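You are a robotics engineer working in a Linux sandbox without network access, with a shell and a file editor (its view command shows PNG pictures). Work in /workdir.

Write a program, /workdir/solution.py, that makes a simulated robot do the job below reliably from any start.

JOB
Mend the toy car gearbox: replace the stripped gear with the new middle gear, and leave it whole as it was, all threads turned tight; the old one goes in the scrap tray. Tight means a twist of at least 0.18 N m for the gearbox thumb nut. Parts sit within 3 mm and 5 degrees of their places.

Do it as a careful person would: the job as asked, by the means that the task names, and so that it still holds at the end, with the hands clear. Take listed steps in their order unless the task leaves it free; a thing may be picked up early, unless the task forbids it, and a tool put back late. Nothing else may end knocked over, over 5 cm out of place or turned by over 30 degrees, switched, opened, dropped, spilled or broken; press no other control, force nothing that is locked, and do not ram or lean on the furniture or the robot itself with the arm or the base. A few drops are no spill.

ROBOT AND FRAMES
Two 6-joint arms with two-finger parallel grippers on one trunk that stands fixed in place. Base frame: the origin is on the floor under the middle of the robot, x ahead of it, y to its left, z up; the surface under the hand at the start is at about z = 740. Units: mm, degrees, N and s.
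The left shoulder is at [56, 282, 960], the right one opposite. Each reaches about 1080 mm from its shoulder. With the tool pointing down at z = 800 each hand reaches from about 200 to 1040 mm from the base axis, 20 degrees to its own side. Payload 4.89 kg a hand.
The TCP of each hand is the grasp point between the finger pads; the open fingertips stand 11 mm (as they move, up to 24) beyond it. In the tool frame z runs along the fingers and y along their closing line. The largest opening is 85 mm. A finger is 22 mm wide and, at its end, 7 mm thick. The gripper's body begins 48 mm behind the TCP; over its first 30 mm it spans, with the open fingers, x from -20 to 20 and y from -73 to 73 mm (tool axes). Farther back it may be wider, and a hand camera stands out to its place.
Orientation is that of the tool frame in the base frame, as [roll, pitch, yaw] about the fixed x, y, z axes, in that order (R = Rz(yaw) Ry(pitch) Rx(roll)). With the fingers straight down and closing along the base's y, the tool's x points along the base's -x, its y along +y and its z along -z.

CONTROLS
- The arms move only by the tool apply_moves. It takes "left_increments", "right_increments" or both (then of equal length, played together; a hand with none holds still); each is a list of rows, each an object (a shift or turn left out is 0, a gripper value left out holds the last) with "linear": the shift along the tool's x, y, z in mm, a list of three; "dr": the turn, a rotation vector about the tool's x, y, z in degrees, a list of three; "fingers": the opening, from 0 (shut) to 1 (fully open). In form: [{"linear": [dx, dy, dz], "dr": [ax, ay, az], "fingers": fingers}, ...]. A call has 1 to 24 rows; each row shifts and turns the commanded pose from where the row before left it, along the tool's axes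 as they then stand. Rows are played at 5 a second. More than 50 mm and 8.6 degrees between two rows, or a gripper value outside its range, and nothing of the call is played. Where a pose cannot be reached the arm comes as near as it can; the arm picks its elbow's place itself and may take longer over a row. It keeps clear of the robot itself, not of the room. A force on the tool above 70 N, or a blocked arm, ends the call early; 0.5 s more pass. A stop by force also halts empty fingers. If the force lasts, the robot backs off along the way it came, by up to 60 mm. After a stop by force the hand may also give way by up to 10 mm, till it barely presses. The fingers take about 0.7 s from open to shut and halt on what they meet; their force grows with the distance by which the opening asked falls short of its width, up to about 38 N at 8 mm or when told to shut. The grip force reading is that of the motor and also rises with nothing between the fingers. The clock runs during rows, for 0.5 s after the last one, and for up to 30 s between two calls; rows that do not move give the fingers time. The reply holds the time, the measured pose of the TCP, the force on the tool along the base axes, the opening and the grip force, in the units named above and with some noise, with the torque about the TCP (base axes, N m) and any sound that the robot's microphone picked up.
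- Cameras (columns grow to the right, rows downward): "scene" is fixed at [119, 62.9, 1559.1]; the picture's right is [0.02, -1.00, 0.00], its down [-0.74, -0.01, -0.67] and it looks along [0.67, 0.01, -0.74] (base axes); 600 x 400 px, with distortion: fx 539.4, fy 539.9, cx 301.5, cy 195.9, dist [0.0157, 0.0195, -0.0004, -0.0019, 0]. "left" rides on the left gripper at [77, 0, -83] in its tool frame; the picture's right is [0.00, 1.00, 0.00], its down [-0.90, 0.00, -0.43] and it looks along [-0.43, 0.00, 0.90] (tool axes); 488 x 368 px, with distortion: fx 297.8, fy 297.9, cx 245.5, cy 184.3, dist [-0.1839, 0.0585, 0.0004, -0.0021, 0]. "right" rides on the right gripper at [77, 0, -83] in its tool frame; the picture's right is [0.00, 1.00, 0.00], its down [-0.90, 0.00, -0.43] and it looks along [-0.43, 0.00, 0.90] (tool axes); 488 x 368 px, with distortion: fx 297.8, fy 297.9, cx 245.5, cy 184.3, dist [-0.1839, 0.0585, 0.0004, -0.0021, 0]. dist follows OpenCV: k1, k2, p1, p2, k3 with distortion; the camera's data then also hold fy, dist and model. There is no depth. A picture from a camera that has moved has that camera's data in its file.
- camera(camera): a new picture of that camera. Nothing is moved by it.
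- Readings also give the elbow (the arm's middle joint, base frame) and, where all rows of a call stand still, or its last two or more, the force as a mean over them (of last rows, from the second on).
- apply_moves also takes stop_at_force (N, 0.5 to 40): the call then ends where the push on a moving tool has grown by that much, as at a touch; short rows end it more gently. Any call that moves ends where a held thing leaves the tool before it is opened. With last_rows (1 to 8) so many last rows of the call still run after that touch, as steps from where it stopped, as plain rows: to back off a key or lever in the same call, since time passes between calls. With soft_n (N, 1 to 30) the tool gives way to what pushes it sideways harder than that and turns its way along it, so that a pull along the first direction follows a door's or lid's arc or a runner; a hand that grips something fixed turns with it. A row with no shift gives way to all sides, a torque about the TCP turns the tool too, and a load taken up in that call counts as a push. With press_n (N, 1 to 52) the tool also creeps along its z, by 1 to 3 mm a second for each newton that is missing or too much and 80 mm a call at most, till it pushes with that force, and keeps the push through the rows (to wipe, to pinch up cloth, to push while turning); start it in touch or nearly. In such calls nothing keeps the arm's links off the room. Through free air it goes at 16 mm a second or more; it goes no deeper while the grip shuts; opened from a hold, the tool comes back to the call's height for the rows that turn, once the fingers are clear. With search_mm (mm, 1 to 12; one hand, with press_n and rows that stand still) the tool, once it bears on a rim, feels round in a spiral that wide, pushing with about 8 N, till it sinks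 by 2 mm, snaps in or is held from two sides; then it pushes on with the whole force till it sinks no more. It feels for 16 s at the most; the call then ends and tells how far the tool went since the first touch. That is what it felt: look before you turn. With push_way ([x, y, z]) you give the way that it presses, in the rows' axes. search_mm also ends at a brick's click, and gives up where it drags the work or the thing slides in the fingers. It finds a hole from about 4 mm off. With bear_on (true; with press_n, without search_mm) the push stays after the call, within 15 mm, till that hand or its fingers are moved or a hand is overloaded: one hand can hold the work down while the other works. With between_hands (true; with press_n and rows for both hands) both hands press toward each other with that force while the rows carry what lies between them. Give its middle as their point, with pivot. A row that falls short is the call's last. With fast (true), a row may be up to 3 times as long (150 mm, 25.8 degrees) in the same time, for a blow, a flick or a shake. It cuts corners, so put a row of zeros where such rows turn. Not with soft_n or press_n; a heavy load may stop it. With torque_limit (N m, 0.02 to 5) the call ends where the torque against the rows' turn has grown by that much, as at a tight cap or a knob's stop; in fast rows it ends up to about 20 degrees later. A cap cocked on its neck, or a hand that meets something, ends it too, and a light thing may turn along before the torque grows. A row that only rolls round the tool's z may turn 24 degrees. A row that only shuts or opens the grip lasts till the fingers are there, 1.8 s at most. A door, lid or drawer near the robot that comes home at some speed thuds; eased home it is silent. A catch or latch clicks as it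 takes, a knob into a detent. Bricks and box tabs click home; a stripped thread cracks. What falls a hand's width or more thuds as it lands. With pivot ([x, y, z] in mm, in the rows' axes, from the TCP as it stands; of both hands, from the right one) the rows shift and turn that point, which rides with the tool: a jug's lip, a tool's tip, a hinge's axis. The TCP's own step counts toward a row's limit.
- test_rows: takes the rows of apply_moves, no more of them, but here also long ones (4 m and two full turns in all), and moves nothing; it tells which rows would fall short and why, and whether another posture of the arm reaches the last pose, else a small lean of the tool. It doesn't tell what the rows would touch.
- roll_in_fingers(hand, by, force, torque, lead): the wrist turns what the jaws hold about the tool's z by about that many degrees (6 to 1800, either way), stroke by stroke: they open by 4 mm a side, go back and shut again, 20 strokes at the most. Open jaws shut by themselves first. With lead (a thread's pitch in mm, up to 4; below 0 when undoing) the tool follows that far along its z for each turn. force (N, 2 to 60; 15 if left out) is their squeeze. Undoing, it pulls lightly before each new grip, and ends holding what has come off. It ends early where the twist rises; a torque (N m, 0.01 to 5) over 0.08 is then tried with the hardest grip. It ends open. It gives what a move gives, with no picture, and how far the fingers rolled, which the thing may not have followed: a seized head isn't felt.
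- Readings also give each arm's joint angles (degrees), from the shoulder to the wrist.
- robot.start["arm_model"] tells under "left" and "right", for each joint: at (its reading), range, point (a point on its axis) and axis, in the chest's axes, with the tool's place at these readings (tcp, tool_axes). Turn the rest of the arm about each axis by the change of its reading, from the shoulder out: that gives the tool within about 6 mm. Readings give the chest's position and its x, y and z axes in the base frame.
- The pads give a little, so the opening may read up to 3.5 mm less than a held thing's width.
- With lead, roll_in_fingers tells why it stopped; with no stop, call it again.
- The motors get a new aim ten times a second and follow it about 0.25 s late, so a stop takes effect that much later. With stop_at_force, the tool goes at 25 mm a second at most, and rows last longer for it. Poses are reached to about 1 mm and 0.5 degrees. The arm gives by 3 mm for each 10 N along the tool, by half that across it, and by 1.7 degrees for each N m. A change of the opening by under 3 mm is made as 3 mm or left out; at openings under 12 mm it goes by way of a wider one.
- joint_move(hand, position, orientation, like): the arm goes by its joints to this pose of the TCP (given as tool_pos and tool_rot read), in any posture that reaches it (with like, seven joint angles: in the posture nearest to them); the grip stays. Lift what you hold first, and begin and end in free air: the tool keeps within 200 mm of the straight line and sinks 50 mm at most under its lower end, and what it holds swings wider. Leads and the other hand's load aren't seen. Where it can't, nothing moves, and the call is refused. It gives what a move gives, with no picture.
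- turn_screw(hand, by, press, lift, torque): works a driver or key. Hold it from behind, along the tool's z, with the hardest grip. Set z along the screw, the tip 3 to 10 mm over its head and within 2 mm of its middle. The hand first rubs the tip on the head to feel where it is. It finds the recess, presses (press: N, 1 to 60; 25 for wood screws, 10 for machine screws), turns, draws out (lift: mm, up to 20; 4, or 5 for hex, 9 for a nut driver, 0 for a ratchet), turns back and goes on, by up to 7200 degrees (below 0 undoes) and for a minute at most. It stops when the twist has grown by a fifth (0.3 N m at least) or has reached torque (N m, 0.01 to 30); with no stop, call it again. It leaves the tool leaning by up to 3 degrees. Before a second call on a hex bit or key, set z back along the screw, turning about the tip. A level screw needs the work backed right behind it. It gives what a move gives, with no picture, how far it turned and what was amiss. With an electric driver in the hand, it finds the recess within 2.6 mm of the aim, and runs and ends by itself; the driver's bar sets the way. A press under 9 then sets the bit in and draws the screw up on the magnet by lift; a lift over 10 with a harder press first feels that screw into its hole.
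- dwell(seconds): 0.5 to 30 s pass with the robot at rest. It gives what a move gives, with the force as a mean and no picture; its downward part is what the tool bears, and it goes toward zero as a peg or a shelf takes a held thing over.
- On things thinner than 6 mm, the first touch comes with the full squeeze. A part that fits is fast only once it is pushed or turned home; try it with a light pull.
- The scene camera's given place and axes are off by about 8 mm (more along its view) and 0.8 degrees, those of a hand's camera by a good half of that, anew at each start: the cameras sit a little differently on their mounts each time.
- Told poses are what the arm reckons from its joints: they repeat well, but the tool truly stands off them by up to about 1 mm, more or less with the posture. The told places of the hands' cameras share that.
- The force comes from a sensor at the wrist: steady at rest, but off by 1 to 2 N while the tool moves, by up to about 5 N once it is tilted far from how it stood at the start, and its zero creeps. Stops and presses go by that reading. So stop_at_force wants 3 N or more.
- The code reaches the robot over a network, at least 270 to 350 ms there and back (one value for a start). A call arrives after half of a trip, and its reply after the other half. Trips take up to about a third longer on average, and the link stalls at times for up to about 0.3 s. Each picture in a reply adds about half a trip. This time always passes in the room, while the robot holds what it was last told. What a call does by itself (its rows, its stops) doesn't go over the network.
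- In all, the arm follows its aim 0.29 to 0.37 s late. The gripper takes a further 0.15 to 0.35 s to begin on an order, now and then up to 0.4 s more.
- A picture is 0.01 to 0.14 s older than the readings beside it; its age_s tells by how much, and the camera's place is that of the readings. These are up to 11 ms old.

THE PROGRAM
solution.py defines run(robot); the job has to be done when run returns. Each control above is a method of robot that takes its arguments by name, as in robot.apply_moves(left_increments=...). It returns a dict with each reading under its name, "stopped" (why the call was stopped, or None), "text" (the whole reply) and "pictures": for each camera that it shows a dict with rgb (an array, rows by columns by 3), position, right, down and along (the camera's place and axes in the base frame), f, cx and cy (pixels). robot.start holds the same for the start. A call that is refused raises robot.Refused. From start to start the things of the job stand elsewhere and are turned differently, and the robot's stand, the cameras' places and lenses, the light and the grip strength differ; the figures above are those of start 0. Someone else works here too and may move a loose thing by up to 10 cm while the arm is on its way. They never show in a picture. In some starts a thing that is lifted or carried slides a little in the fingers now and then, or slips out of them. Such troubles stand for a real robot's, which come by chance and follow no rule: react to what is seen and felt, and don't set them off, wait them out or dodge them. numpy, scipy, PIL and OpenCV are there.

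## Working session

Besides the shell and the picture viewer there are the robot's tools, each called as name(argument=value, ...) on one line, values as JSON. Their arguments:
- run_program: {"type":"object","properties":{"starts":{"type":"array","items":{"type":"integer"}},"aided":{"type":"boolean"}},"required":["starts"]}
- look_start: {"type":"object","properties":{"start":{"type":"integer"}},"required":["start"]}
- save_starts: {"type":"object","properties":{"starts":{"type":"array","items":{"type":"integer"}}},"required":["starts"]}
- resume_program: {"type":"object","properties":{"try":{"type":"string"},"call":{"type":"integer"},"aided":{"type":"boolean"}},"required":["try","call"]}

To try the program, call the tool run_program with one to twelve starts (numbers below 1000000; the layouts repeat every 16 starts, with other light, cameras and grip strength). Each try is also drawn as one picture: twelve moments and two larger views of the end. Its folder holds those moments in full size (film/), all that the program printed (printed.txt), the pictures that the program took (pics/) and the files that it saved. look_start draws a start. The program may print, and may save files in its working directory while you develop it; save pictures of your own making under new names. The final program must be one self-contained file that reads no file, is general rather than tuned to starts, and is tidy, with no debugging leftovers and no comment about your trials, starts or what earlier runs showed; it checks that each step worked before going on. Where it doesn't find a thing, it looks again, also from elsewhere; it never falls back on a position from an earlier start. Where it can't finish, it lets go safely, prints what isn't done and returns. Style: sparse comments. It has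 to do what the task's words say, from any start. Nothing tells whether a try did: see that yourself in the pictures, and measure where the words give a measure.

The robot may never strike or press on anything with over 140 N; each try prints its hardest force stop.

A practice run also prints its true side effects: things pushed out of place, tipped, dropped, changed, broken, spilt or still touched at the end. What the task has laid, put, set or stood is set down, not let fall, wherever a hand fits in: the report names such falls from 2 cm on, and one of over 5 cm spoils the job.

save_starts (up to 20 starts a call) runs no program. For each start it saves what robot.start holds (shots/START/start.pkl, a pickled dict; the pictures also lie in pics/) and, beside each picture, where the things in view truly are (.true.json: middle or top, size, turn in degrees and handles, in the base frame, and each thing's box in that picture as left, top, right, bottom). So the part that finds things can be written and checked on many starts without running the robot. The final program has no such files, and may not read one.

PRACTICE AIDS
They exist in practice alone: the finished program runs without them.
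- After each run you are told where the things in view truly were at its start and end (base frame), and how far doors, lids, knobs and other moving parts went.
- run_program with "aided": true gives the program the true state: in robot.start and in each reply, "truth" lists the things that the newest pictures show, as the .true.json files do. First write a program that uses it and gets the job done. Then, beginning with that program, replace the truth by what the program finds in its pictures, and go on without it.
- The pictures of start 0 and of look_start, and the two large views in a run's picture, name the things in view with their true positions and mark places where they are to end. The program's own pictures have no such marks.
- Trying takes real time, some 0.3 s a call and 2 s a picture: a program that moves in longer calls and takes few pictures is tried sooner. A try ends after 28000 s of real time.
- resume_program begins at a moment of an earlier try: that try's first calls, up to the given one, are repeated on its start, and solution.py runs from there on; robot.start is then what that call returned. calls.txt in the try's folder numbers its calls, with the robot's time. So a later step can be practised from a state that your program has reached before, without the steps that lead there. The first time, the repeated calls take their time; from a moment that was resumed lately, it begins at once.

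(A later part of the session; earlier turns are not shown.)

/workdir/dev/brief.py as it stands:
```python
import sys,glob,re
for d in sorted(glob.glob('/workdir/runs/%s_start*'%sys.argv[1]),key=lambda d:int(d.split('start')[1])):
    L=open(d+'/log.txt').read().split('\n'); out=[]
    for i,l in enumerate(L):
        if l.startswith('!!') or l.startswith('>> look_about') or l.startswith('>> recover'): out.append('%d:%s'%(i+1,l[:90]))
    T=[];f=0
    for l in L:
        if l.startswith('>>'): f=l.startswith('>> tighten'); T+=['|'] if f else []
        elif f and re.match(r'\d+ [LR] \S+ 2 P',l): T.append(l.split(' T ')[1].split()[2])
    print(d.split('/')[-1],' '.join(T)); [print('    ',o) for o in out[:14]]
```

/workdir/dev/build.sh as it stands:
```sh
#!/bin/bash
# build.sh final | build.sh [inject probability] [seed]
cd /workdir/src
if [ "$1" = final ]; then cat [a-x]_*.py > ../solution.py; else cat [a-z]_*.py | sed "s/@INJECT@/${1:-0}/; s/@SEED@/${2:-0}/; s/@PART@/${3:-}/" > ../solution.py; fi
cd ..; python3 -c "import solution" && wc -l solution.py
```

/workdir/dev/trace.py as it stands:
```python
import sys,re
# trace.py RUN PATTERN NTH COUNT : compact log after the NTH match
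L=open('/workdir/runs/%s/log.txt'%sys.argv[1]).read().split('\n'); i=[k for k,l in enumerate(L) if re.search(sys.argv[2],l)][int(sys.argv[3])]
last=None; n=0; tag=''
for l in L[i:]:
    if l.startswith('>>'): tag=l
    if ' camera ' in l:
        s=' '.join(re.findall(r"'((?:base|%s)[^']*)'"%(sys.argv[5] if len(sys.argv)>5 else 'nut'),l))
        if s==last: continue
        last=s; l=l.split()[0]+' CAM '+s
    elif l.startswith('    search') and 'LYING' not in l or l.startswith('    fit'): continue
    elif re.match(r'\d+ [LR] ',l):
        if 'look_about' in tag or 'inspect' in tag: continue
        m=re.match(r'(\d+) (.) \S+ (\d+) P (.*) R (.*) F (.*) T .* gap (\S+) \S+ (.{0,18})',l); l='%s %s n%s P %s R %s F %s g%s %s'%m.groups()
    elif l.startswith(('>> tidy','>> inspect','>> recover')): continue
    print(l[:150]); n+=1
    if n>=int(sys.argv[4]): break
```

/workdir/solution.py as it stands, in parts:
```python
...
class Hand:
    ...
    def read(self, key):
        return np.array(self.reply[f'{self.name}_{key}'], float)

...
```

run_program(starts=[100,101,103,105,106,107,108,109,110,111], aided=true)

```text
start 100: the program ran to its end; ended at 941 s after 391 calls; force stops 0; side effects: none; picture: runs/043_start100/film.png
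truly, at the start (base frame, mm): gearbox base middle [623.0, -90.0, 766.0], turned 170.0 degrees; middle gear middle [783.0, 36.0, 750.0], turned 103.0 degrees; drive gear middle [573.0, -81.0, 782.0], turned 170.0 degrees; gearbox cover middle [623.0, -90.0, 793.0], turned 170.0 degrees; gearbox thumb nut middle [629.0, -50.0, 793.0], turned 170.0 degrees; gearbox thumb nut middle [615.0, -129.0, 793.0], turned 170.0 degrees; scrap tray inside top [389.0, -63.0, 744.0], turned -135.0 degrees; gearbox leaflet middle [819.0, -236.0, 873.0], turned -134.0 degrees; scrap tray middle [389.0, -63.0, 751.0], turned -135.0 degrees
truly, at the end (base frame, mm): gearbox base middle [623.0, -91.0, 766.0], turned 169.0 degrees; middle gear middle [610.0, -89.0, 768.0], turned 52.0 degrees; drive gear middle [573.0, -81.0, 782.0], turned 171.0 degrees; gearbox cover middle [623.0, -90.0, 793.0], turned 169.0 degrees; gearbox thumb nut middle [629.0, -51.0, 793.0], turned -56.0 degrees; gearbox thumb nut middle [614.0, -130.0, 793.0], turned -49.0 degrees; stripped gear middle [390.0, -63.0, 754.0], turned -167.0 degrees; scrap tray inside top [389.0, -63.0, 744.0], turned -135.0 degrees
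the cover slipped out of the fingers; trying again
the thumb nut slipped out of the fingers; trying again

start 101: the program ran to its end; ended at 1236 s after 496 calls; force stops 0; side effects: none; picture: runs/043_start101/film.png
truly, at the start (base frame, mm): gearbox base middle [829.0, -23.0, 766.0], turned -85.0 degrees; middle gear middle [870.0, 186.0, 750.0], turned 147.0 degrees; drive gear middle [833.0, -74.0, 782.0], turned -85.0 degrees; gearbox cover middle [829.0, -23.0, 793.0], turned -85.0 degrees; gearbox thumb nut middle [789.0, -27.0, 793.0], turned -85.0 degrees; gearbox thumb nut middle [869.0, -21.0, 793.0], turned -85.0 degrees; scrap tray inside top [620.0, -170.0, 744.0], turned -90.0 degrees; circuit breaker middle [820.0, 325.0, 777.0], turned -90.0 degrees; circuit breaker middle [813.0, 375.0, 777.0], turned -90.0 degrees; scrap tray middle [620.0, -170.0, 751.0], turned -90.0 degrees; circuit breaker middle [818.0, 425.0, 777.0], turned -90.0 degrees; circuit breaker middle [815.0, 475.0, 777.0], turned -90.0 degrees; earth leakage switch middle [940.0, 370.0, 777.0], turned -90.0 degrees; circuit breaker middle [812.0, 525.0, 777.0], turned -90.0 degrees; blank module middle [938.0, 440.0, 773.0], turned -90.0 degrees
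truly, at the end (base frame, mm): gearbox base middle [828.0, -24.0, 766.0], turned -85.0 degrees; first gear middle [826.0, 1.0, 758.0], turned -85.0 degrees; middle gear middle [829.0, -37.0, 768.0], turned 95.0 degrees; drive gear middle [832.0, -75.0, 782.0], turned -59.0 degrees; gearbox cover middle [829.0, -23.0, 793.0], turned -85.0 degrees; gearbox thumb nut middle [788.0, -28.0, 793.0], turned -95.0 degrees; gearbox thumb nut middle [868.0, -22.0, 793.0], turned 54.0 degrees; stripped gear middle [620.0, -170.0, 754.0], turned -95.0 degrees; scrap tray inside top [620.0, -170.0, 744.0], turned -90.0 degrees
the thumb nut slipped out of the fingers; trying again
the cover slipped out of the fingers; trying again
the fingers did not get hold of the cover; trying again
the thumb nut slipped out of the fingers; trying again

start 103: the program ran to its end; ended at 882 s after 379 calls; force stops 0; side effects: none; picture: runs/043_start103/film.png
truly, at the start (base frame, mm): gearbox base middle [678.0, -59.0, 766.0], turned -163.0 degrees; middle gear middle [599.0, 88.0, 750.0], turned 171.0 degrees; drive gear middle [629.0, -74.0, 782.0], turned -163.0 degrees; gearbox cover middle [678.0, -59.0, 793.0], turned -163.0 degrees; gearbox thumb nut middle [665.0, -21.0, 793.0], turned -163.0 degrees; gearbox thumb nut middle [689.0, -97.0, 793.0], turned -163.0 degrees; scrap tray inside top [460.0, 7.0, 744.0], turned -135.0 degrees; gearbox leaflet middle [881.0, -176.0, 873.0], turned -138.0 degrees; scrap tray middle [460.0, 7.0, 751.0], turned -135.0 degrees
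truly, at the end (base frame, mm): gearbox base middle [681.0, -58.0, 766.0], turned -159.0 degrees; first gear middle [704.0, -49.0, 758.0], turned -159.0 degrees; middle gear middle [669.0, -63.0, 768.0], turned 163.0 degrees; drive gear middle [582.0, -92.0, 754.0], turned 12.0 degrees; gearbox cover middle [709.0, 154.0, 786.0], turned 126.0 degrees; gearbox thumb nut middle [660.0, 44.0, 748.0], turned -13.0 degrees; gearbox thumb nut middle [652.0, -172.0, 748.0], turned 75.0 degrees; stripped gear middle [460.0, 8.0, 754.0], turned -139.0 degrees; scrap tray inside top [460.0, 7.0, 744.0], turned -135.0 degrees
the drive gear slipped out of the fingers; trying again
the fingers did not get hold of the drive gear; trying again
the fingers did not get hold of the drive gear; trying again
the fingers did not get hold of the drive gear; trying again
the fingers did not get hold of the drive gear; trying again
the fingers did not get hold of the drive gear; trying again
the fingers did not get hold of the drive gear; trying again
the fingers did not get hold of the drive gear; trying again
the fingers did not get hold of the drive gear; trying again
the fingers did not get hold of the drive gear; trying again
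the fingers did not get hold of the drive gear; trying again
the fingers did not get hold of the drive gear; trying again
Stopped: too many setbacks. Not done: fit the drive gear; fit the cover; screw the thumb nut tight; screw the thumb nut tight; slide the gearbox back to where it stood.

start 105: the program ran to its end; ended at 1118 s after 466 calls; force stops 0; side effects: none; picture: runs/043_start105/film.png
truly, at the start (base frame, mm): gearbox base middle [657.0, 51.0, 766.0], turned 149.0 degrees; middle gear middle [771.0, 178.0, 750.0], turned -65.0 degrees; drive gear middle [614.0, 78.0, 782.0], turned 149.0 degrees; gearbox cover middle [657.0, 51.0, 793.0], turned 149.0 degrees; gearbox thumb nut middle [677.0, 86.0, 793.0], turned 149.0 degrees; gearbox thumb nut middle [636.0, 18.0, 793.0], turned 149.0 degrees; scrap tray inside top [424.0, -28.0, 744.0], turned -135.0 degrees; gearbox leaflet middle [907.0, -159.0, 873.0], turned -118.0 degrees; scrap tray middle [424.0, -28.0, 751.0], turned -135.0 degrees
truly, at the end (base frame, mm): gearbox base middle [657.0, 52.0, 766.0], turned 148.0 degrees; drive gear middle [613.0, 79.0, 782.0], turned 149.0 degrees; gearbox cover middle [657.0, 52.0, 793.0], turned 149.0 degrees; gearbox thumb nut middle [677.0, 87.0, 793.0], turned -34.0 degrees; gearbox thumb nut middle [635.0, 19.0, 793.0], turned -47.0 degrees; stripped gear middle [424.0, -29.0, 754.0], turned 140.0 degrees; scrap tray inside top [424.0, -28.0, 744.0], turned -135.0 degrees
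the thumb nut slipped out of the fingers; trying again
the cover slipped out of the fingers; trying again
the fingers did not get hold of the cover; trying again
the new gear slipped out of the fingers; trying again
the cover has slid in the fingers; trying again

start 106: the program ran to its end; ended at 1285 s after 569 calls; force stops 0; side effects: none; picture: runs/043_start106/film.png
truly, at the start (base frame, mm): gearbox base middle [731.0, -7.0, 766.0], turned 150.0 degrees; middle gear middle [811.0, 130.0, 750.0], turned 176.0 degrees; drive gear middle [686.0, 18.0, 782.0], turned 150.0 degrees; gearbox cover middle [731.0, -7.0, 793.0], turned 150.0 degrees; gearbox thumb nut middle [750.0, 28.0, 793.0], turned 150.0 degrees; gearbox thumb nut middle [710.0, -41.0, 793.0], turned 150.0 degrees; scrap tray inside top [495.0, -28.0, 744.0], turned -135.0 degrees; scrap tray middle [495.0, -28.0, 751.0], turned -135.0 degrees
truly, at the end (base frame, mm): gearbox base middle [730.0, -7.0, 766.0], turned 150.0 degrees; first gear middle [752.0, -19.0, 758.0], turned 150.0 degrees; middle gear middle [719.0, -1.0, 768.0], turned 8.0 degrees; drive gear middle [687.0, 19.0, 782.0], turned 147.0 degrees; gearbox cover middle [731.0, -7.0, 793.0], turned 150.0 degrees; gearbox thumb nut middle [750.0, 28.0, 793.0], turned -67.0 degrees; gearbox thumb nut middle [709.0, -41.0, 793.0], turned -77.0 degrees; stripped gear middle [495.0, -28.0, 754.0], turned 161.0 degrees; scrap tray inside top [495.0, -28.0, 744.0], turned -135.0 degrees
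the cover slipped out of the fingers; trying again
the drive gear slipped out of the fingers; trying again
the drive gear slipped out of the fingers; trying again
the cover has slid in the fingers; trying again
the thumb nut slipped out of the fingers; trying again

start 107: the program ran to its end; ended at 1023 s after 439 calls; force stops 0; side effects: none; picture: runs/043_start107/film.png
truly, at the start (base frame, mm): gearbox base middle [650.0, -221.0, 766.0], turned -140.0 degrees; middle gear middle [732.0, -73.0, 750.0], turned 56.0 degrees; drive gear middle [611.0, -253.0, 782.0], turned -140.0 degrees; gearbox cover middle [650.0, -221.0, 793.0], turned -140.0 degrees; gearbox thumb nut middle [624.0, -191.0, 793.0], turned -140.0 degrees; gearbox thumb nut middle [675.0, -252.0, 793.0], turned -140.0 degrees; scrap tray inside top [583.0, -39.0, 744.0], turned -65.0 degrees; scrap tray middle [583.0, -39.0, 751.0], turned -65.0 degrees
truly, at the end (base frame, mm): gearbox base middle [650.0, -223.0, 766.0], turned -141.0 degrees; middle gear middle [640.0, -231.0, 768.0], turned -26.0 degrees; drive gear middle [610.0, -255.0, 782.0], turned -158.0 degrees; gearbox cover middle [650.0, -222.0, 793.0], turned -140.0 degrees; gearbox thumb nut middle [624.0, -193.0, 793.0], turned -6.0 degrees; gearbox thumb nut middle [675.0, -254.0, 793.0], turned 75.0 degrees; stripped gear middle [585.0, -37.0, 754.0], turned -116.0 degrees; scrap tray inside top [584.0, -37.0, 744.0], turned -65.0 degrees
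the drive gear slipped out of the fingers; trying again
the cover has slid in the fingers; trying again

start 108: the program ran to its end; ended at 952 s after 387 calls; force stops 0; side effects: none; picture: runs/043_start108/film.png
truly, at the start (base frame, mm): gearbox base middle [650.0, -52.0, 766.0], turned -151.0 degrees; middle gear middle [877.0, 39.0, 750.0], turned -146.0 degrees; drive gear middle [605.0, -76.0, 782.0], turned -151.0 degrees; gearbox cover middle [650.0, -52.0, 793.0], turned -151.0 degrees; gearbox thumb nut middle [630.0, -17.0, 793.0], turned -151.0 degrees; gearbox thumb nut middle [669.0, -87.0, 793.0], turned -151.0 degrees; scrap tray inside top [460.0, -134.0, 744.0], turned -135.0 degrees; scrap tray middle [460.0, -134.0, 751.0], turned -135.0 degrees
truly, at the end (base frame, mm): gearbox base middle [650.0, -51.0, 766.0], turned -151.0 degrees; first gear middle [672.0, -39.0, 758.0], turned -151.0 degrees; middle gear middle [638.0, -57.0, 768.0], turned 105.0 degrees; drive gear middle [605.0, -76.0, 782.0], turned -164.0 degrees; gearbox cover middle [650.0, -52.0, 793.0], turned -151.0 degrees; gearbox thumb nut middle [630.0, -16.0, 793.0], turned 7.0 degrees; gearbox thumb nut middle [668.0, -87.0, 793.0], turned -20.0 degrees; stripped gear middle [460.0, -134.0, 754.0], turned -153.0 degrees; scrap tray inside top [460.0, -134.0, 744.0], turned -135.0 degrees
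the cover has slid in the fingers; trying again

start 109: the program ran to its end; ended at 1105 s after 487 calls; force stops 0; side effects: none; picture: runs/043_start109/film.png
truly, at the start (base frame, mm): gearbox base middle [606.0, -71.0, 766.0], turned -155.0 degrees; middle gear middle [710.0, -178.0, 750.0], turned 125.0 degrees; drive gear middle [560.0, -93.0, 782.0], turned -155.0 degrees; gearbox cover middle [606.0, -71.0, 793.0], turned -155.0 degrees; gearbox thumb nut middle [588.0, -36.0, 793.0], turned -155.0 degrees; gearbox thumb nut middle [622.0, -108.0, 793.0], turned -155.0 degrees; scrap tray inside top [389.0, -134.0, 744.0], turned -135.0 degrees; gearbox leaflet middle [841.0, -326.0, 873.0], turned -146.0 degrees; scrap tray middle [389.0, -134.0, 751.0], turned -135.0 degrees; circuit breaker middle [880.0, 74.0, 777.0], turned -135.0 degrees
truly, at the end (base frame, mm): gearbox base middle [605.0, -72.0, 766.0], turned -155.0 degrees; middle gear middle [593.0, -77.0, 768.0], turned 165.0 degrees; drive gear middle [559.0, -93.0, 782.0], turned -140.0 degrees; gearbox cover middle [605.0, -72.0, 793.0], turned -155.0 degrees; gearbox thumb nut middle [588.0, -36.0, 793.0], turned -18.0 degrees; gearbox thumb nut middle [621.0, -109.0, 793.0], turned -15.0 degrees; stripped gear middle [389.0, -134.0, 754.0], turned -155.0 degrees; scrap tray inside top [389.0, -134.0, 744.0], turned -135.0 degrees
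the cover slipped out of the fingers; trying again
the drive gear slipped out of the fingers; trying again
the cover slipped out of the fingers; trying again
the cover has slid in the fingers; trying again

start 110: the program ran to its end; ended at 898 s after 363 calls; force stops 0; side effects: none; picture: runs/043_start110/film.png
truly, at the start (base frame, mm): gearbox base middle [659.0, 46.0, 766.0], turned -114.0 degrees; middle gear middle [656.0, -156.0, 750.0], turned 59.0 degrees; drive gear middle [638.0, -1.0, 782.0], turned -114.0 degrees; gearbox cover middle [659.0, 46.0, 793.0], turned -114.0 degrees; gearbox thumb nut middle [623.0, 61.0, 793.0], turned -114.0 degrees; gearbox thumb nut middle [695.0, 28.0, 793.0], turned -114.0 degrees; scrap tray inside top [424.0, -28.0, 744.0], turned -135.0 degrees; scrap tray middle [424.0, -28.0, 751.0], turned -135.0 degrees; gearbox leaflet middle [853.0, -258.0, 873.0], turned -131.0 degrees
truly, at the end (base frame, mm): gearbox base middle [659.0, 44.0, 766.0], turned -114.0 degrees; drive gear middle [639.0, -3.0, 782.0], turned -102.0 degrees; gearbox cover middle [660.0, 45.0, 793.0], turned -114.0 degrees; gearbox thumb nut middle [623.0, 60.0, 793.0], turned -19.0 degrees; gearbox thumb nut middle [696.0, 27.0, 793.0], turned 18.0 degrees; stripped gear middle [425.0, -28.0, 754.0], turned -123.0 degrees; scrap tray inside top [424.0, -28.0, 744.0], turned -135.0 degrees
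the thumb nut slipped out of the fingers; trying again
the cover slipped out of the fingers; trying again

start 111: the program ran to its end; ended at 1051 s after 421 calls; force stops 0; side effects: none; picture: runs/043_start111/film.png
truly, at the start (base frame, mm): gearbox base middle [567.0, -25.0, 766.0], turned -174.0 degrees; middle gear middle [517.0, -207.0, 750.0], turned -9.0 degrees; drive gear middle [517.0, -30.0, 782.0], turned -174.0 degrees; gearbox cover middle [567.0, -25.0, 793.0], turned -174.0 degrees; gearbox thumb nut middle [562.0, 15.0, 793.0], turned -174.0 degrees; gearbox thumb nut middle [571.0, -64.0, 793.0], turned -174.0 degrees; scrap tray inside top [354.0, -170.0, 744.0], turned -135.0 degrees; circuit breaker middle [845.0, 39.0, 777.0], turned -135.0 degrees; gearbox leaflet middle [794.0, -368.0, 873.0], turned -117.0 degrees; circuit breaker middle [875.0, 80.0, 777.0], turned -135.0 degrees; scrap tray middle [354.0, -170.0, 751.0], turned -135.0 degrees; circuit breaker middle [914.0, 111.0, 777.0], turned -135.0 degrees
truly, at the end (base frame, mm): gearbox base middle [568.0, -25.0, 766.0], turned -174.0 degrees; middle gear middle [555.0, -26.0, 768.0], turned 7.0 degrees; drive gear middle [517.0, -30.0, 782.0], turned -173.0 degrees; gearbox cover middle [568.0, -25.0, 793.0], turned -174.0 degrees; gearbox thumb nut middle [562.0, 15.0, 793.0], turned -54.0 degrees; gearbox thumb nut middle [571.0, -65.0, 793.0], turned 30.0 degrees; stripped gear middle [353.0, -169.0, 754.0], turned -178.0 degrees; scrap tray inside top [354.0, -170.0, 744.0], turned -135.0 degrees
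the thumb nut slipped out of the fingers; trying again
the cover slipped out of the fingers; trying again
the cover slipped out of the fingers; trying again
```

```bash
cd /workdir && python3 dev/trace.py 043_start103 '## inject drive' 0 60 drive | cut -c1-170
```

```text
## inject drive gear 12 15
187 R n15 P 633.4 -75.5 843.0 R 179.9 -0.1 -159.0 F -0.74 -0.69 -0.65 g0.0 injected drop 
!! put_in Setback('the drive gear slipped out of the fingers')
188 R n3 P 633.4 -75.5 843.0 R 180.0 -0.1 -159.0 F -0.74 -0.72 -0.65 g39.9  
189 R n4 P 633.5 -75.4 885.4 R 179.9 -0.1 -159.0 F -0.3 -0.6 -1.1 g39.9  
>> look_about right drive gear
191 CAM base 681 -58 766 y-159 t0 drive 582 -92 754 y12 t180
    tumble DRIVE_GEAR (583.1 -91.6 758.0 y-158.9 t0.0) -> (583.1 -92.6 760.0 y-158.9 t2.2) score 0.92
>> take_hold right drive gear
202 R n4 P 586.4 -93.0 840.9 R 178.4 1.6 -39.1 F -0.6 -0.8 -0.1 g48.3  
203 R n3 P 586.5 -93.0 840.8 R 178.4 1.6 -38.6 F -0.19 -0.31 0.02 g48.3  
204 R n8 P 586.0 -93.5 812.8 R 178.7 1.9 -38.5 F -0.45 -0.79 -0.01 g48.3  
205 R n2 P 584.7 -92.6 813.0 R 178.7 2.0 -39.1 F 0.0 -0.2 -0.4 g48.3  
206 R n2 P 584.7 -92.6 813.0 R 178.7 2.0 -39.1 F 0.0 -0.3 -0.4 g48.3  
207 R n2 P 585.3 -92.3 812.8 R 178.4 1.7 -38.7 F -0.1 -0.6 -0.2 g48.3  
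208 R n9 P 585.0 -92.6 794.7 R 178.5 1.7 -38.7 F -0.18 -0.39 -0.09 g48.3  
209 R n3 P 585.0 -92.5 794.7 R 178.5 1.7 -38.7 F -0.21 -0.32 -0.02 g0.0  
210 R n3 P 585.0 -92.5 794.8 R 178.5 1.7 -38.7 F -0.24 -0.31 -0.01 g44.3  
211 R n4 P 584.5 -92.5 837.1 R 178.5 1.7 -38.7 F 0.0 -0.6 -1.1 g44.3  
!! take_hold Setback('the fingers did not get hold of the drive gear')
212 R n3 P 584.4 -92.5 837.0 R 178.5 1.7 -38.7 F -0.03 -0.73 -1.13 g44.3  
213 R n4 P 584.4 -92.7 878.9 R 178.5 1.7 -38.7 F -0.5 -0.5 -0.8 g44.3  
>> look_about right drive gear
    tumble DRIVE_GEAR (583.1 -92.6 758.0 y-158.9 t0.0) -> (582.6 -92.1 761.0 y-158.7 t5.0) score 0.92
>> take_hold right drive gear
220 R n19 P 576.7 -88.7 840.7 R -176.5 3.3 -158.7 F -0.1 -0.1 0.1 g48.3  
221 R n3 P 576.7 -88.7 840.6 R -176.5 3.3 -158.7 F -0.12 0.07 0.02 g48.3  
222 R n8 P 578.8 -90.3 813.6 R -176.5 3.3 -158.7 F -0.01 -0.48 -0.08 g48.3  
223 R n8 P 580.2 -90.9 795.4 R -176.5 3.3 -158.7 F -0.15 -0.04 0.04 g48.3  
224 R n3 P 580.2 -91.0 795.4 R -176.3 3.3 -158.7 F -0.11 -0.3 -0.07 g0.0  
225 R n3 P 580.3 -91.0 795.4 R -176.2 3.3 -158.7 F -0.1 -0.35 -0.05 g44.3  
226 R n4 P 579.4 -91.1 837.4 R -176.3 3.3 -158.7 F -0.1 0.0 -1.1 g44.3  
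!! take_hold Setback('the fingers did not get hold of the drive gear')
227 R n3 P 579.5 -91.1 837.2 R -176.2 3.3 -158.7 F -0.16 -0.03 -1.13 g44.3  
228 R n4 P 579.3 -91.4 879.1 R -176.3 3.3 -158.7 F 0.0 -0.6 -1.6 g44.3  
>> look_about right drive gear
    tumble DRIVE_GEAR (582.6 -92.1 758.0 y-158.7 t0.0) -> (583.1 -92.1 761.0 y-158.4 t3.2) score 0.93
>> take_hold right drive gear
235 R n4 P 579.5 -88.7 841.8 R 177.4 1.7 81.8 F -0.7 -0.6 -0.2 g48.7  
236 R n3 P 579.5 -88.8 841.9 R 177.4 1.7 81.8 F -0.53 -0.62 -0.24 g48.7  
237 R n8 P 580.7 -89.6 813.9 R 177.4 1.7 81.8 F -0.4 -0.1 0.1 g48.7  
238 R n2 P 581.0 -90.7 814.1 R 177.4 1.7 81.3 F -0.5 -0.4 0.2 g48.7  
239 R n2 P 580.9 -90.7 814.1 R 177.4 1.7 81.3 F -0.6 -0.5 0.2 g48.7  
240 R n2 P 581.5 -89.1 813.9 R 177.4 1.7 81.8 F -0.8 -0.2 0.0 g48.7  
241 R n9 P 582.0 -90.2 795.6 R 177.2 2.2 81.8 F -0.05 -0.77 -0.38 g48.7  
242 R n3 P 582.0 -90.3 795.6 R 177.2 2.2 81.8 F -0.05 -0.76 -0.38 g0.0  
243 R n3 P 582.0 -90.3 795.6 R 177.2 2.2 81.8 F -0.05 -0.77 -0.35 g44.1  
244 R n4 P 582.1 -90.5 837.5 R 177.4 1.7 81.8 F 0.1 0.0 -1.3 g44.1  
!! take_hold Setback('the fingers did not get hold of the drive gear')
245 R n3 P 582.1 -90.5 837.4 R 177.4 1.7 81.8 F 0.04 -0.1 -1.22 g44.1  
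246 R n4 P 581.9 -90.4 880.0 R 177.4 1.7 81.8 F -0.2 0.1 -0.6 g44.1  
>> look_about right drive gear
    tumble DRIVE_GEAR (583.1 -92.1 758.0 y-158.4 t0.0) -> (583.1 -92.6 760.0 y-158.1 t0.0) score 0.92
>> take_hold right drive gear
253 R n4 P 583.2 -93.2 840.6 R 179.9 -0.1 -38.0 F 0.0 0.0 -0.4 g48.3  
254 R n3 P 583.2 -93.1 840.7 R 179.9 -0.1 -38.0 F 0.13 0.05 -0.42 g48.3  
255 R n8 P 583.2 -92.8 813.9 R 179.9 -0.1 -38.0 F -0.54 -0.44 -0.02 g48.3  
256 R n8 P 583.7 -92.8 795.2 R 179.9 -0.1 -38.0 F -0.37 -0.4 -0.83 g48.3  
257 R n3 P 583.7 -92.8 795.3 R 180.0 -0.1 -38.0 F -0.34 -0.4 -0.94 g0.0  
258 R n3 P 583.7 -92.8 795.3 R 180.0 -0.1 -38.0 F -0.32 -0.4 -0.91 g44.7  
```

View /workdir/runs/043_start103/film.png

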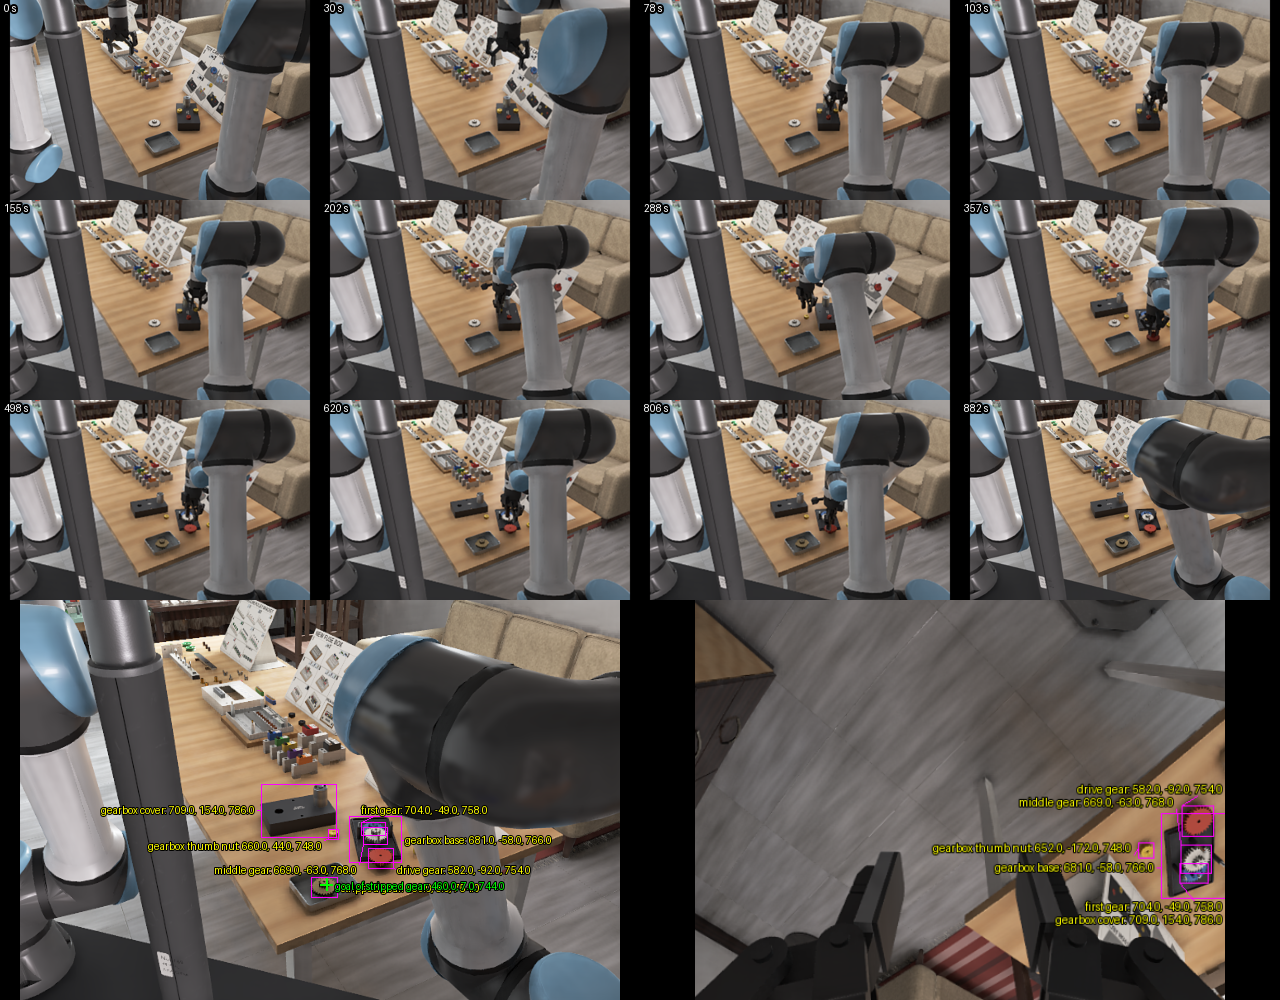

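```bash
cd /workdir && python3 dev/brief.py 043 | grep start && dev/build.sh final && (python3 -m pyflakes solution.py 2>&1 | head) ; grep -n "open(\|pickle\|truth\|SPY\|INJECT\|print(" solution.py; echo ---; grep -n "#" solution.py | grep -v "# ----"; echo ---; python3 - <<'E'
import ast,re,collections
s=open('/workdir/solution.py').read(); t=ast.parse(s)
names=set()
for n in ast.walk(t):
    if isinstance(n,(ast.FunctionDef,ast.ClassDef)): names.add(n.name)
for n in t.body:
    if isinstance(n,ast.Assign):
        for x in ast.walk(n.targets[0]):
            if isinstance(x,ast.Name): names.add(x.id)
print('used once:',[n for n in names if len(re.findall(r'\b'+n+r'\b',s))<2])
print('longest line',max(map(len,s.split('\n'))))
E
```

```text
043_start100 | 0.25 0.32 | 0.18 0.18 0.32
043_start101 | 0.03 0.21 0.31 | 0.23 0.15 0.24 0.29
043_start103 
043_start105 | 0.25 | 0.21 0.29
043_start106 | 0.25 0.37 | 0.23 0.36
043_start107 | 0.15 0.21 0.31 | 0.21 0.34
043_start108 | 0.2 0.04 0.28 | 0.25 0.37
043_start109 | 0.12 0.2 0.28 | 0.18 0.28
043_start110 | 0.22 0.3 | 0.14 0.24 0.3
043_start111 | 0.17 0.27 | 0.18 0.01 0.28
1466 solution.py
python3.13: No module named pyflakes
696:    def footprint(self):
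1441:                print(f'{setback}; trying again')
1459:        print(f'Stopped: {trouble}. Not done: {"; ".join(name for name, *_ in plan)}.')
1463:            print(f'Could not set the load down: {trouble}.')
---
105:STRETCH = 45.0  # reach gained by leaning the tool outward
109:GIVE = np.array([0.15, 0.15, 0.3])  # mm per N
121:        self.limits = np.full(len(DIRECTIONS), 1000.0)  # reach in each direction that keeps the elbow off tall things
122:        self.mount = np.zeros(6)  # how the camera sits off its told place
408:    patches: list  # (colour, weight, height, points): where a colour is expected; weight < 0 where it is not
409:    period: float = 360.0  # the turn after which it looks the same; 0 if it is round
410:    motor: tuple = ()  # heights at which the motor hides what is behind it
487:LYING_NUT = Model([], [('yellow', weight, z, grid(xs, ys)) for weight, z, xs, ys in (  # on its side, its foot toward -x
681:    blocks: list  # (outline, height) of its bulk; the first is its footprint
682:    handle: tuple = (0, 0, 0)  # where the TCP goes, in its own frame
683:    width: float = 0.0  # between the pads
685:    turns: tuple = (0,)  # the tool's yaws, against its own, at which it is taken
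686:    liked: tuple = None  # the tool's yaw to try after a failed grip, and its period
688:    grip: Pose = None  # its pose in the tool's frame while it is held
689:    first_grip: Pose = None  # the same when it was lifted
690:    seat: np.ndarray = None  # its place in the gearbox
692:    astray: bool = False  # not known to lie level where pose says
693:    undone: float = 0.0  # a nut's turn from its seat
806:SIDEWAYS = np.array([-90, 90, -65, 65, -115, 115])  # wrist angles at which the hand leans across the arm
808:THREAD = 2160.0  # a nut's turn between its seat and the end of its stud
809:TIGHT = 0.27  # N m: well over the twist asked for, as it eases off after each step
1078:            # The cover can slide far down and stay in the fingers, so it goes in short legs with a look before each.
1180:                # Pressed down, the gearbox does not turn with the nut while that is tight.
1306:            # Let go before it has caught its thread, the nut can jolt the gearbox aside.
1362:        # The hand cannot lean by a right angle, so it already leans toward the nut's top as it takes it.
---
used once: ['__matmul__']
longest line 141
```

```bash
cd /workdir && cp solution.py dev/final_044.py && md5sum solution.py
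```

```text
250f225d19dc68811964edae5c0aaf99  solution.py
```

run_program(starts=[300,301,302,303,304,305,306,307,308,309,310,311])

```text
start 300: the program ran to its end; ended at 901 s after 352 calls; force stops 0; side effects: none; picture: runs/044_start300/film.png
truly, at the start (base frame, mm): gearbox base middle [650.0, -52.0, 766.0], turned -151.0 degrees; middle gear middle [877.0, 39.0, 750.0], turned -146.0 degrees; drive gear middle [605.0, -76.0, 782.0], turned -151.0 degrees; gearbox cover middle [650.0, -52.0, 793.0], turned -151.0 degrees; gearbox thumb nut middle [630.0, -17.0, 793.0], turned -151.0 degrees; gearbox thumb nut middle [669.0, -87.0, 793.0], turned -151.0 degrees; scrap tray inside top [460.0, -134.0, 744.0], turned -135.0 degrees; scrap tray middle [460.0, -134.0, 751.0], turned -135.0 degrees; gearbox leaflet middle [912.0, -266.0, 873.0], turned -118.0 degrees; circuit breaker middle [951.0, 74.0, 777.0], turned -135.0 degrees
truly, at the end (base frame, mm): gearbox base middle [650.0, -53.0, 766.0], turned -151.0 degrees; first gear middle [672.0, -41.0, 758.0], turned -151.0 degrees; middle gear middle [639.0, -59.0, 768.0], turned 106.0 degrees; drive gear middle [605.0, -78.0, 782.0], turned 167.0 degrees; gearbox cover middle [650.0, -53.0, 793.0], turned -151.0 degrees; gearbox thumb nut middle [630.0, -19.0, 793.0], turned -13.0 degrees; gearbox thumb nut middle [668.0, -89.0, 793.0], turned 14.0 degrees; stripped gear middle [459.0, -135.0, 754.0], turned -152.0 degrees; scrap tray inside top [460.0, -134.0, 744.0], turned -135.0 degrees

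start 301: the program ran to its end; ended at 808 s after 327 calls; force stops 0; side effects: none; picture: runs/044_start301/film.png
truly, at the start (base frame, mm): gearbox base middle [606.0, -71.0, 766.0], turned -155.0 degrees; middle gear middle [710.0, -178.0, 750.0], turned 125.0 degrees; drive gear middle [560.0, -93.0, 782.0], turned -155.0 degrees; gearbox cover middle [606.0, -71.0, 793.0], turned -155.0 degrees; gearbox thumb nut middle [588.0, -35.0, 793.0], turned -155.0 degrees; gearbox thumb nut middle [622.0, -108.0, 793.0], turned -155.0 degrees; scrap tray inside top [389.0, -134.0, 744.0], turned -135.0 degrees; gearbox leaflet middle [841.0, -326.0, 873.0], turned -146.0 degrees; circuit breaker middle [880.0, 75.0, 777.0], turned -135.0 degrees; scrap tray middle [389.0, -134.0, 751.0], turned -135.0 degrees; circuit breaker middle [911.0, 115.0, 777.0], turned -135.0 degrees
truly, at the end (base frame, mm): gearbox base middle [606.0, -72.0, 766.0], turned -155.0 degrees; middle gear middle [594.0, -77.0, 768.0], turned 167.0 degrees; drive gear middle [560.0, -94.0, 782.0], turned -142.0 degrees; gearbox cover middle [606.0, -71.0, 793.0], turned -155.0 degrees; gearbox thumb nut middle [588.0, -36.0, 793.0], turned -21.0 degrees; gearbox thumb nut middle [622.0, -109.0, 793.0], turned -28.0 degrees; stripped gear middle [389.0, -134.0, 754.0], turned -153.0 degrees; scrap tray inside top [389.0, -134.0, 744.0], turned -135.0 degrees

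start 302: the program ran to its end; ended at 830 s after 333 calls; force stops 0; side effects: none; picture: runs/044_start302/film.png
truly, at the start (base frame, mm): gearbox base middle [659.0, 46.0, 766.0], turned -114.0 degrees; middle gear middle [656.0, -156.0, 750.0], turned 59.0 degrees; drive gear middle [638.0, -1.0, 782.0], turned -114.0 degrees; gearbox cover middle [659.0, 46.0, 793.0], turned -114.0 degrees; gearbox thumb nut middle [623.0, 61.0, 793.0], turned -114.0 degrees; gearbox thumb nut middle [695.0, 28.0, 793.0], turned -114.0 degrees; scrap tray inside top [424.0, -28.0, 744.0], turned -135.0 degrees; scrap tray middle [424.0, -28.0, 751.0], turned -135.0 degrees; circuit breaker middle [916.0, 180.0, 777.0], turned -135.0 degrees; circuit breaker middle [946.0, 221.0, 777.0], turned -135.0 degrees; gearbox leaflet middle [853.0, -258.0, 873.0], turned -131.0 degrees; circuit breaker middle [985.0, 252.0, 777.0], turned -135.0 degrees; circuit breaker middle [1018.0, 290.0, 777.0], turned -135.0 degrees
truly, at the end (base frame, mm): gearbox base middle [659.0, 45.0, 766.0], turned -114.0 degrees; drive gear middle [638.0, -2.0, 782.0], turned -102.0 degrees; gearbox cover middle [659.0, 45.0, 793.0], turned -114.0 degrees; gearbox thumb nut middle [622.0, 60.0, 793.0], turned 25.0 degrees; gearbox thumb nut middle [695.0, 27.0, 793.0], turned 60.0 degrees; stripped gear middle [424.0, -28.0, 754.0], turned -123.0 degrees; scrap tray inside top [424.0, -28.0, 744.0], turned -135.0 degrees

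start 303: the program ran to its end; ended at 807 s after 321 calls; force stops 0; side effects: none; picture: runs/044_start303/film.png
truly, at the start (base frame, mm): gearbox base middle [567.0, -25.0, 766.0], turned -174.0 degrees; middle gear middle [517.0, -207.0, 750.0], turned -9.0 degrees; drive gear middle [517.0, -30.0, 782.0], turned -174.0 degrees; gearbox cover middle [567.0, -25.0, 793.0], turned -174.0 degrees; gearbox thumb nut middle [562.0, 15.0, 793.0], turned -174.0 degrees; gearbox thumb nut middle [571.0, -64.0, 793.0], turned -174.0 degrees; scrap tray inside top [354.0, -170.0, 744.0], turned -135.0 degrees; gearbox leaflet middle [794.0, -368.0, 873.0], turned -117.0 degrees
truly, at the end (base frame, mm): gearbox base middle [568.0, -24.0, 766.0], turned -174.0 degrees; middle gear middle [555.0, -26.0, 768.0], turned 7.0 degrees; drive gear middle [517.0, -30.0, 782.0], turned -173.0 degrees; gearbox cover middle [567.0, -25.0, 793.0], turned -174.0 degrees; gearbox thumb nut middle [562.0, 15.0, 793.0], turned -19.0 degrees; gearbox thumb nut middle [571.0, -64.0, 793.0], turned -42.0 degrees; stripped gear middle [353.0, -169.0, 754.0], turned -177.0 degrees; scrap tray inside top [354.0, -170.0, 744.0], turned -135.0 degrees

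start 304: the program ran to its end; ended at 883 s after 353 calls; force stops 0; side effects: none; picture: runs/044_start304/film.png
truly, at the start (base frame, mm): gearbox base middle [814.0, 2.0, 766.0], turned -131.0 degrees; middle gear middle [865.0, 165.0, 750.0], turned -5.0 degrees; drive gear middle [781.0, -36.0, 782.0], turned -131.0 degrees; gearbox cover middle [814.0, 2.0, 793.0], turned -131.0 degrees; gearbox thumb nut middle [784.0, 28.0, 793.0], turned -131.0 degrees; gearbox thumb nut middle [844.0, -25.0, 793.0], turned -131.0 degrees; scrap tray inside top [622.0, 128.0, 744.0], turned -15.0 degrees; scrap tray middle [622.0, 128.0, 751.0], turned -15.0 degrees; gearbox leaflet middle [899.0, -187.0, 873.0], turned -130.0 degrees
truly, at the end (base frame, mm): gearbox base middle [814.0, 2.0, 766.0], turned -132.0 degrees; drive gear middle [780.0, -36.0, 782.0], turned -132.0 degrees; gearbox cover middle [815.0, 2.0, 793.0], turned -132.0 degrees; gearbox thumb nut middle [784.0, 28.0, 793.0], turned 55.0 degrees; gearbox thumb nut middle [844.0, -25.0, 793.0], turned 25.0 degrees; stripped gear middle [622.0, 129.0, 754.0], turned -123.0 degrees; scrap tray inside top [622.0, 128.0, 744.0], turned -15.0 degrees

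start 305: the program ran to its end; ended at 809 s after 334 calls; force stops 0; side effects: none; picture: runs/044_start305/film.png
truly, at the start (base frame, mm): gearbox base middle [631.0, -186.0, 766.0], turned -113.0 degrees; middle gear middle [707.0, 95.0, 750.0], turned 117.0 degrees; drive gear middle [612.0, -233.0, 782.0], turned -113.0 degrees; gearbox cover middle [631.0, -186.0, 793.0], turned -113.0 degrees; gearbox thumb nut middle [594.0, -171.0, 793.0], turned -113.0 degrees; gearbox thumb nut middle [668.0, -202.0, 793.0], turned -113.0 degrees; scrap tray inside top [389.0, -134.0, 744.0], turned -135.0 degrees; gearbox leaflet middle [861.0, -337.0, 873.0], turned -123.0 degrees; scrap tray middle [389.0, -134.0, 751.0], turned -135.0 degrees
truly, at the end (base frame, mm): gearbox base middle [631.0, -186.0, 766.0], turned -113.0 degrees; middle gear middle [626.0, -198.0, 768.0], turned 106.0 degrees; drive gear middle [611.0, -233.0, 782.0], turned -101.0 degrees; gearbox cover middle [631.0, -186.0, 793.0], turned -113.0 degrees; gearbox thumb nut middle [593.0, -171.0, 793.0], turned 22.0 degrees; gearbox thumb nut middle [667.0, -202.0, 793.0], turned 18.0 degrees; stripped gear middle [389.0, -135.0, 754.0], turned -93.0 degrees; scrap tray inside top [389.0, -134.0, 744.0], turned -135.0 degrees

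start 306: the program ran to its end; ended at 828 s after 340 calls; force stops 0; side effects: none; picture: runs/044_start306/film.png
truly, at the start (base frame, mm): gearbox base middle [671.0, 39.0, 766.0], turned -177.0 degrees; middle gear middle [748.0, -174.0, 750.0], turned 84.0 degrees; drive gear middle [620.0, 36.0, 782.0], turned -177.0 degrees; gearbox cover middle [671.0, 39.0, 793.0], turned -177.0 degrees; gearbox thumb nut middle [668.0, 79.0, 793.0], turned -177.0 degrees; gearbox thumb nut middle [673.0, -1.0, 793.0], turned -177.0 degrees; scrap tray inside top [424.0, -99.0, 744.0], turned -135.0 degrees; gearbox leaflet middle [876.0, -320.0, 873.0], turned -145.0 degrees; scrap tray middle [424.0, -99.0, 751.0], turned -135.0 degrees
truly, at the end (base frame, mm): gearbox base middle [670.0, 38.0, 766.0], turned -177.0 degrees; drive gear middle [619.0, 36.0, 782.0], turned -179.0 degrees; gearbox cover middle [671.0, 39.0, 793.0], turned -177.0 degrees; gearbox thumb nut middle [667.0, 78.0, 793.0], turned -49.0 degrees; gearbox thumb nut middle [671.0, -2.0, 793.0], turned -35.0 degrees; stripped gear middle [425.0, -99.0, 754.0], turned 163.0 degrees; scrap tray inside top [424.0, -99.0, 744.0], turned -135.0 degrees

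start 307: the program ran to its end; ended at 991 s after 405 calls; force stops 0; side effects: none; picture: runs/044_start307/film.png
truly, at the start (base frame, mm): gearbox base middle [736.0, 18.0, 766.0], turned 44.0 degrees; middle gear middle [807.0, -141.0, 750.0], turned -28.0 degrees; drive gear middle [773.0, 54.0, 782.0], turned 44.0 degrees; gearbox cover middle [736.0, 18.0, 793.0], turned 44.0 degrees; gearbox thumb nut middle [765.0, -10.0, 793.0], turned 44.0 degrees; gearbox thumb nut middle [709.0, 48.0, 793.0], turned 44.0 degrees; scrap tray inside top [930.0, 120.0, 744.0], turned 90.0 degrees; circuit breaker middle [730.0, -375.0, 777.0], turned 90.0 degrees; earth leakage switch middle [610.0, -420.0, 777.0], turned 90.0 degrees; circuit breaker middle [737.0, -425.0, 777.0], turned 90.0 degrees; gearbox leaflet middle [461.0, -48.0, 873.0], turned 97.0 degrees; circuit breaker middle [732.0, -475.0, 777.0], turned 90.0 degrees; blank module middle [612.0, -490.0, 773.0], turned 90.0 degrees; circuit breaker middle [735.0, -525.0, 777.0], turned 90.0 degrees; main switch middle [615.0, -560.0, 777.0], turned 90.0 degrees; circuit breaker middle [738.0, -575.0, 777.0], turned 90.0 degrees
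truly, at the end (base frame, mm): gearbox base middle [736.0, 19.0, 766.0], turned 44.0 degrees; drive gear middle [773.0, 55.0, 782.0], turned -44.0 degrees; gearbox cover middle [736.0, 19.0, 793.0], turned 44.0 degrees; gearbox thumb nut middle [765.0, -9.0, 793.0], turned -155.0 degrees; gearbox thumb nut middle [709.0, 48.0, 793.0], turned 175.0 degrees; stripped gear middle [928.0, 121.0, 754.0], turned 63.0 degrees; scrap tray inside top [930.0, 120.0, 744.0], turned 90.0 degrees; fuse box leaflet middle [411.0, -795.0, 873.0], turned 90.0 degrees; blank module middle [612.0, -490.0, 773.0], turned 90.0 degrees; main switch middle [615.0, -560.0, 777.0], turned 90.0 degrees; earth leakage switch middle [610.0, -420.0, 777.0], turned 90.0 degrees

start 308: the program ran to its end; ended at 811 s after 321 calls; force stops 0; side effects: none; picture: runs/044_start308/film.png
truly, at the start (base frame, mm): gearbox base middle [623.0, -90.0, 766.0], turned 170.0 degrees; middle gear middle [783.0, 35.0, 750.0], turned 103.0 degrees; drive gear middle [573.0, -81.0, 782.0], turned 170.0 degrees; gearbox cover middle [623.0, -90.0, 793.0], turned 170.0 degrees; gearbox thumb nut middle [629.0, -50.0, 793.0], turned 170.0 degrees; gearbox thumb nut middle [615.0, -129.0, 793.0], turned 170.0 degrees; scrap tray inside top [389.0, -64.0, 744.0], turned -135.0 degrees; gearbox leaflet middle [819.0, -237.0, 873.0], turned -134.0 degrees; scrap tray middle [389.0, -64.0, 751.0], turned -135.0 degrees
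truly, at the end (base frame, mm): gearbox base middle [623.0, -90.0, 766.0], turned 170.0 degrees; middle gear middle [610.0, -88.0, 768.0], turned 55.0 degrees; drive gear middle [573.0, -81.0, 782.0], turned -175.0 degrees; gearbox cover middle [623.0, -90.0, 793.0], turned 170.0 degrees; gearbox thumb nut middle [629.0, -50.0, 793.0], turned -49.0 degrees; gearbox thumb nut middle [615.0, -129.0, 793.0], turned -54.0 degrees; stripped gear middle [389.0, -64.0, 754.0], turned 177.0 degrees; scrap tray inside top [389.0, -64.0, 744.0], turned -135.0 degrees

start 309: the program ran to its end; ended at 868 s after 343 calls; force stops 0; side effects: none; picture: runs/044_start309/film.png
truly, at the start (base frame, mm): gearbox base middle [829.0, -23.0, 766.0], turned -85.0 degrees; middle gear middle [870.0, 186.0, 750.0], turned 147.0 degrees; drive gear middle [833.0, -74.0, 782.0], turned -85.0 degrees; gearbox cover middle [829.0, -23.0, 793.0], turned -85.0 degrees; gearbox thumb nut middle [789.0, -27.0, 793.0], turned -85.0 degrees; gearbox thumb nut middle [869.0, -21.0, 793.0], turned -85.0 degrees; scrap tray inside top [620.0, -170.0, 744.0], turned -90.0 degrees; scrap tray middle [620.0, -170.0, 751.0], turned -90.0 degrees; circuit breaker middle [820.0, 325.0, 777.0], turned -90.0 degrees; circuit breaker middle [813.0, 375.0, 777.0], turned -90.0 degrees; circuit breaker middle [818.0, 425.0, 777.0], turned -90.0 degrees; circuit breaker middle [815.0, 475.0, 777.0], turned -90.0 degrees
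truly, at the end (base frame, mm): gearbox base middle [828.0, -24.0, 766.0], turned -85.0 degrees; first gear middle [826.0, 1.0, 758.0], turned -87.0 degrees; middle gear middle [829.0, -37.0, 768.0], turned 94.0 degrees; drive gear middle [832.0, -75.0, 782.0], turned -21.0 degrees; gearbox cover middle [829.0, -24.0, 793.0], turned -85.0 degrees; gearbox thumb nut middle [789.0, -28.0, 793.0], turned 41.0 degrees; gearbox thumb nut middle [868.0, -22.0, 793.0], turned 43.0 degrees; stripped gear middle [620.0, -170.0, 754.0], turned -93.0 degrees; scrap tray inside top [620.0, -170.0, 744.0], turned -90.0 degrees

start 310: the program ran to its end; ended at 835 s after 329 calls; force stops 0; side effects: none; picture: runs/044_start310/film.png
truly, at the start (base frame, mm): gearbox base middle [696.0, -126.0, 766.0], turned -104.0 degrees; middle gear middle [690.0, 135.0, 750.0], turned 168.0 degrees; drive gear middle [684.0, -176.0, 782.0], turned -104.0 degrees; gearbox cover middle [696.0, -126.0, 793.0], turned -104.0 degrees; gearbox thumb nut middle [657.0, -118.0, 793.0], turned -104.0 degrees; gearbox thumb nut middle [734.0, -137.0, 793.0], turned -104.0 degrees; scrap tray inside top [495.0, -28.0, 744.0], turned -135.0 degrees; circuit breaker middle [986.0, 181.0, 777.0], turned -135.0 degrees; scrap tray middle [495.0, -28.0, 751.0], turned -135.0 degrees; circuit breaker middle [1017.0, 221.0, 777.0], turned -135.0 degrees; gearbox leaflet middle [930.0, -219.0, 873.0], turned -139.0 degrees
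truly, at the end (base frame, mm): gearbox base middle [695.0, -127.0, 766.0], turned -104.0 degrees; middle gear middle [692.0, -139.0, 768.0], turned -143.0 degrees; drive gear middle [683.0, -176.0, 782.0], turned -90.0 degrees; gearbox cover middle [696.0, -126.0, 793.0], turned -104.0 degrees; gearbox thumb nut middle [656.0, -118.0, 793.0], turned 16.0 degrees; gearbox thumb nut middle [734.0, -137.0, 793.0], turned 121.0 degrees; stripped gear middle [495.0, -28.0, 754.0], turned -93.0 degrees; scrap tray inside top [495.0, -28.0, 744.0], turned -135.0 degrees

start 311: the program ran to its end; ended at 822 s after 329 calls; force stops 0; side effects: none; picture: runs/044_start311/film.png
truly, at the start (base frame, mm): gearbox base middle [678.0, -59.0, 766.0], turned -163.0 degrees; middle gear middle [599.0, 88.0, 750.0], turned 171.0 degrees; drive gear middle [629.0, -74.0, 782.0], turned -163.0 degrees; gearbox cover middle [678.0, -59.0, 793.0], turned -163.0 degrees; gearbox thumb nut middle [665.0, -21.0, 793.0], turned -163.0 degrees; gearbox thumb nut middle [689.0, -97.0, 793.0], turned -163.0 degrees; scrap tray inside top [460.0, 7.0, 744.0], turned -135.0 degrees; gearbox leaflet middle [881.0, -176.0, 873.0], turned -138.0 degrees; scrap tray middle [460.0, 7.0, 751.0], turned -135.0 degrees; circuit breaker middle [951.0, 216.0, 777.0], turned -135.0 degrees; circuit breaker middle [981.0, 256.0, 777.0], turned -135.0 degrees
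truly, at the end (base frame, mm): gearbox base middle [678.0, -58.0, 766.0], turned -163.0 degrees; middle gear middle [665.0, -62.0, 768.0], turned 159.0 degrees; drive gear middle [629.0, -73.0, 782.0], turned -163.0 degrees; gearbox cover middle [677.0, -58.0, 793.0], turned -163.0 degrees; gearbox thumb nut middle [665.0, -20.0, 793.0], turned -40.0 degrees; gearbox thumb nut middle [688.0, -97.0, 793.0], turned 62.0 degrees; stripped gear middle [460.0, 7.0, 754.0], turned -138.0 degrees; scrap tray inside top [460.0, 7.0, 744.0], turned -135.0 degrees
```

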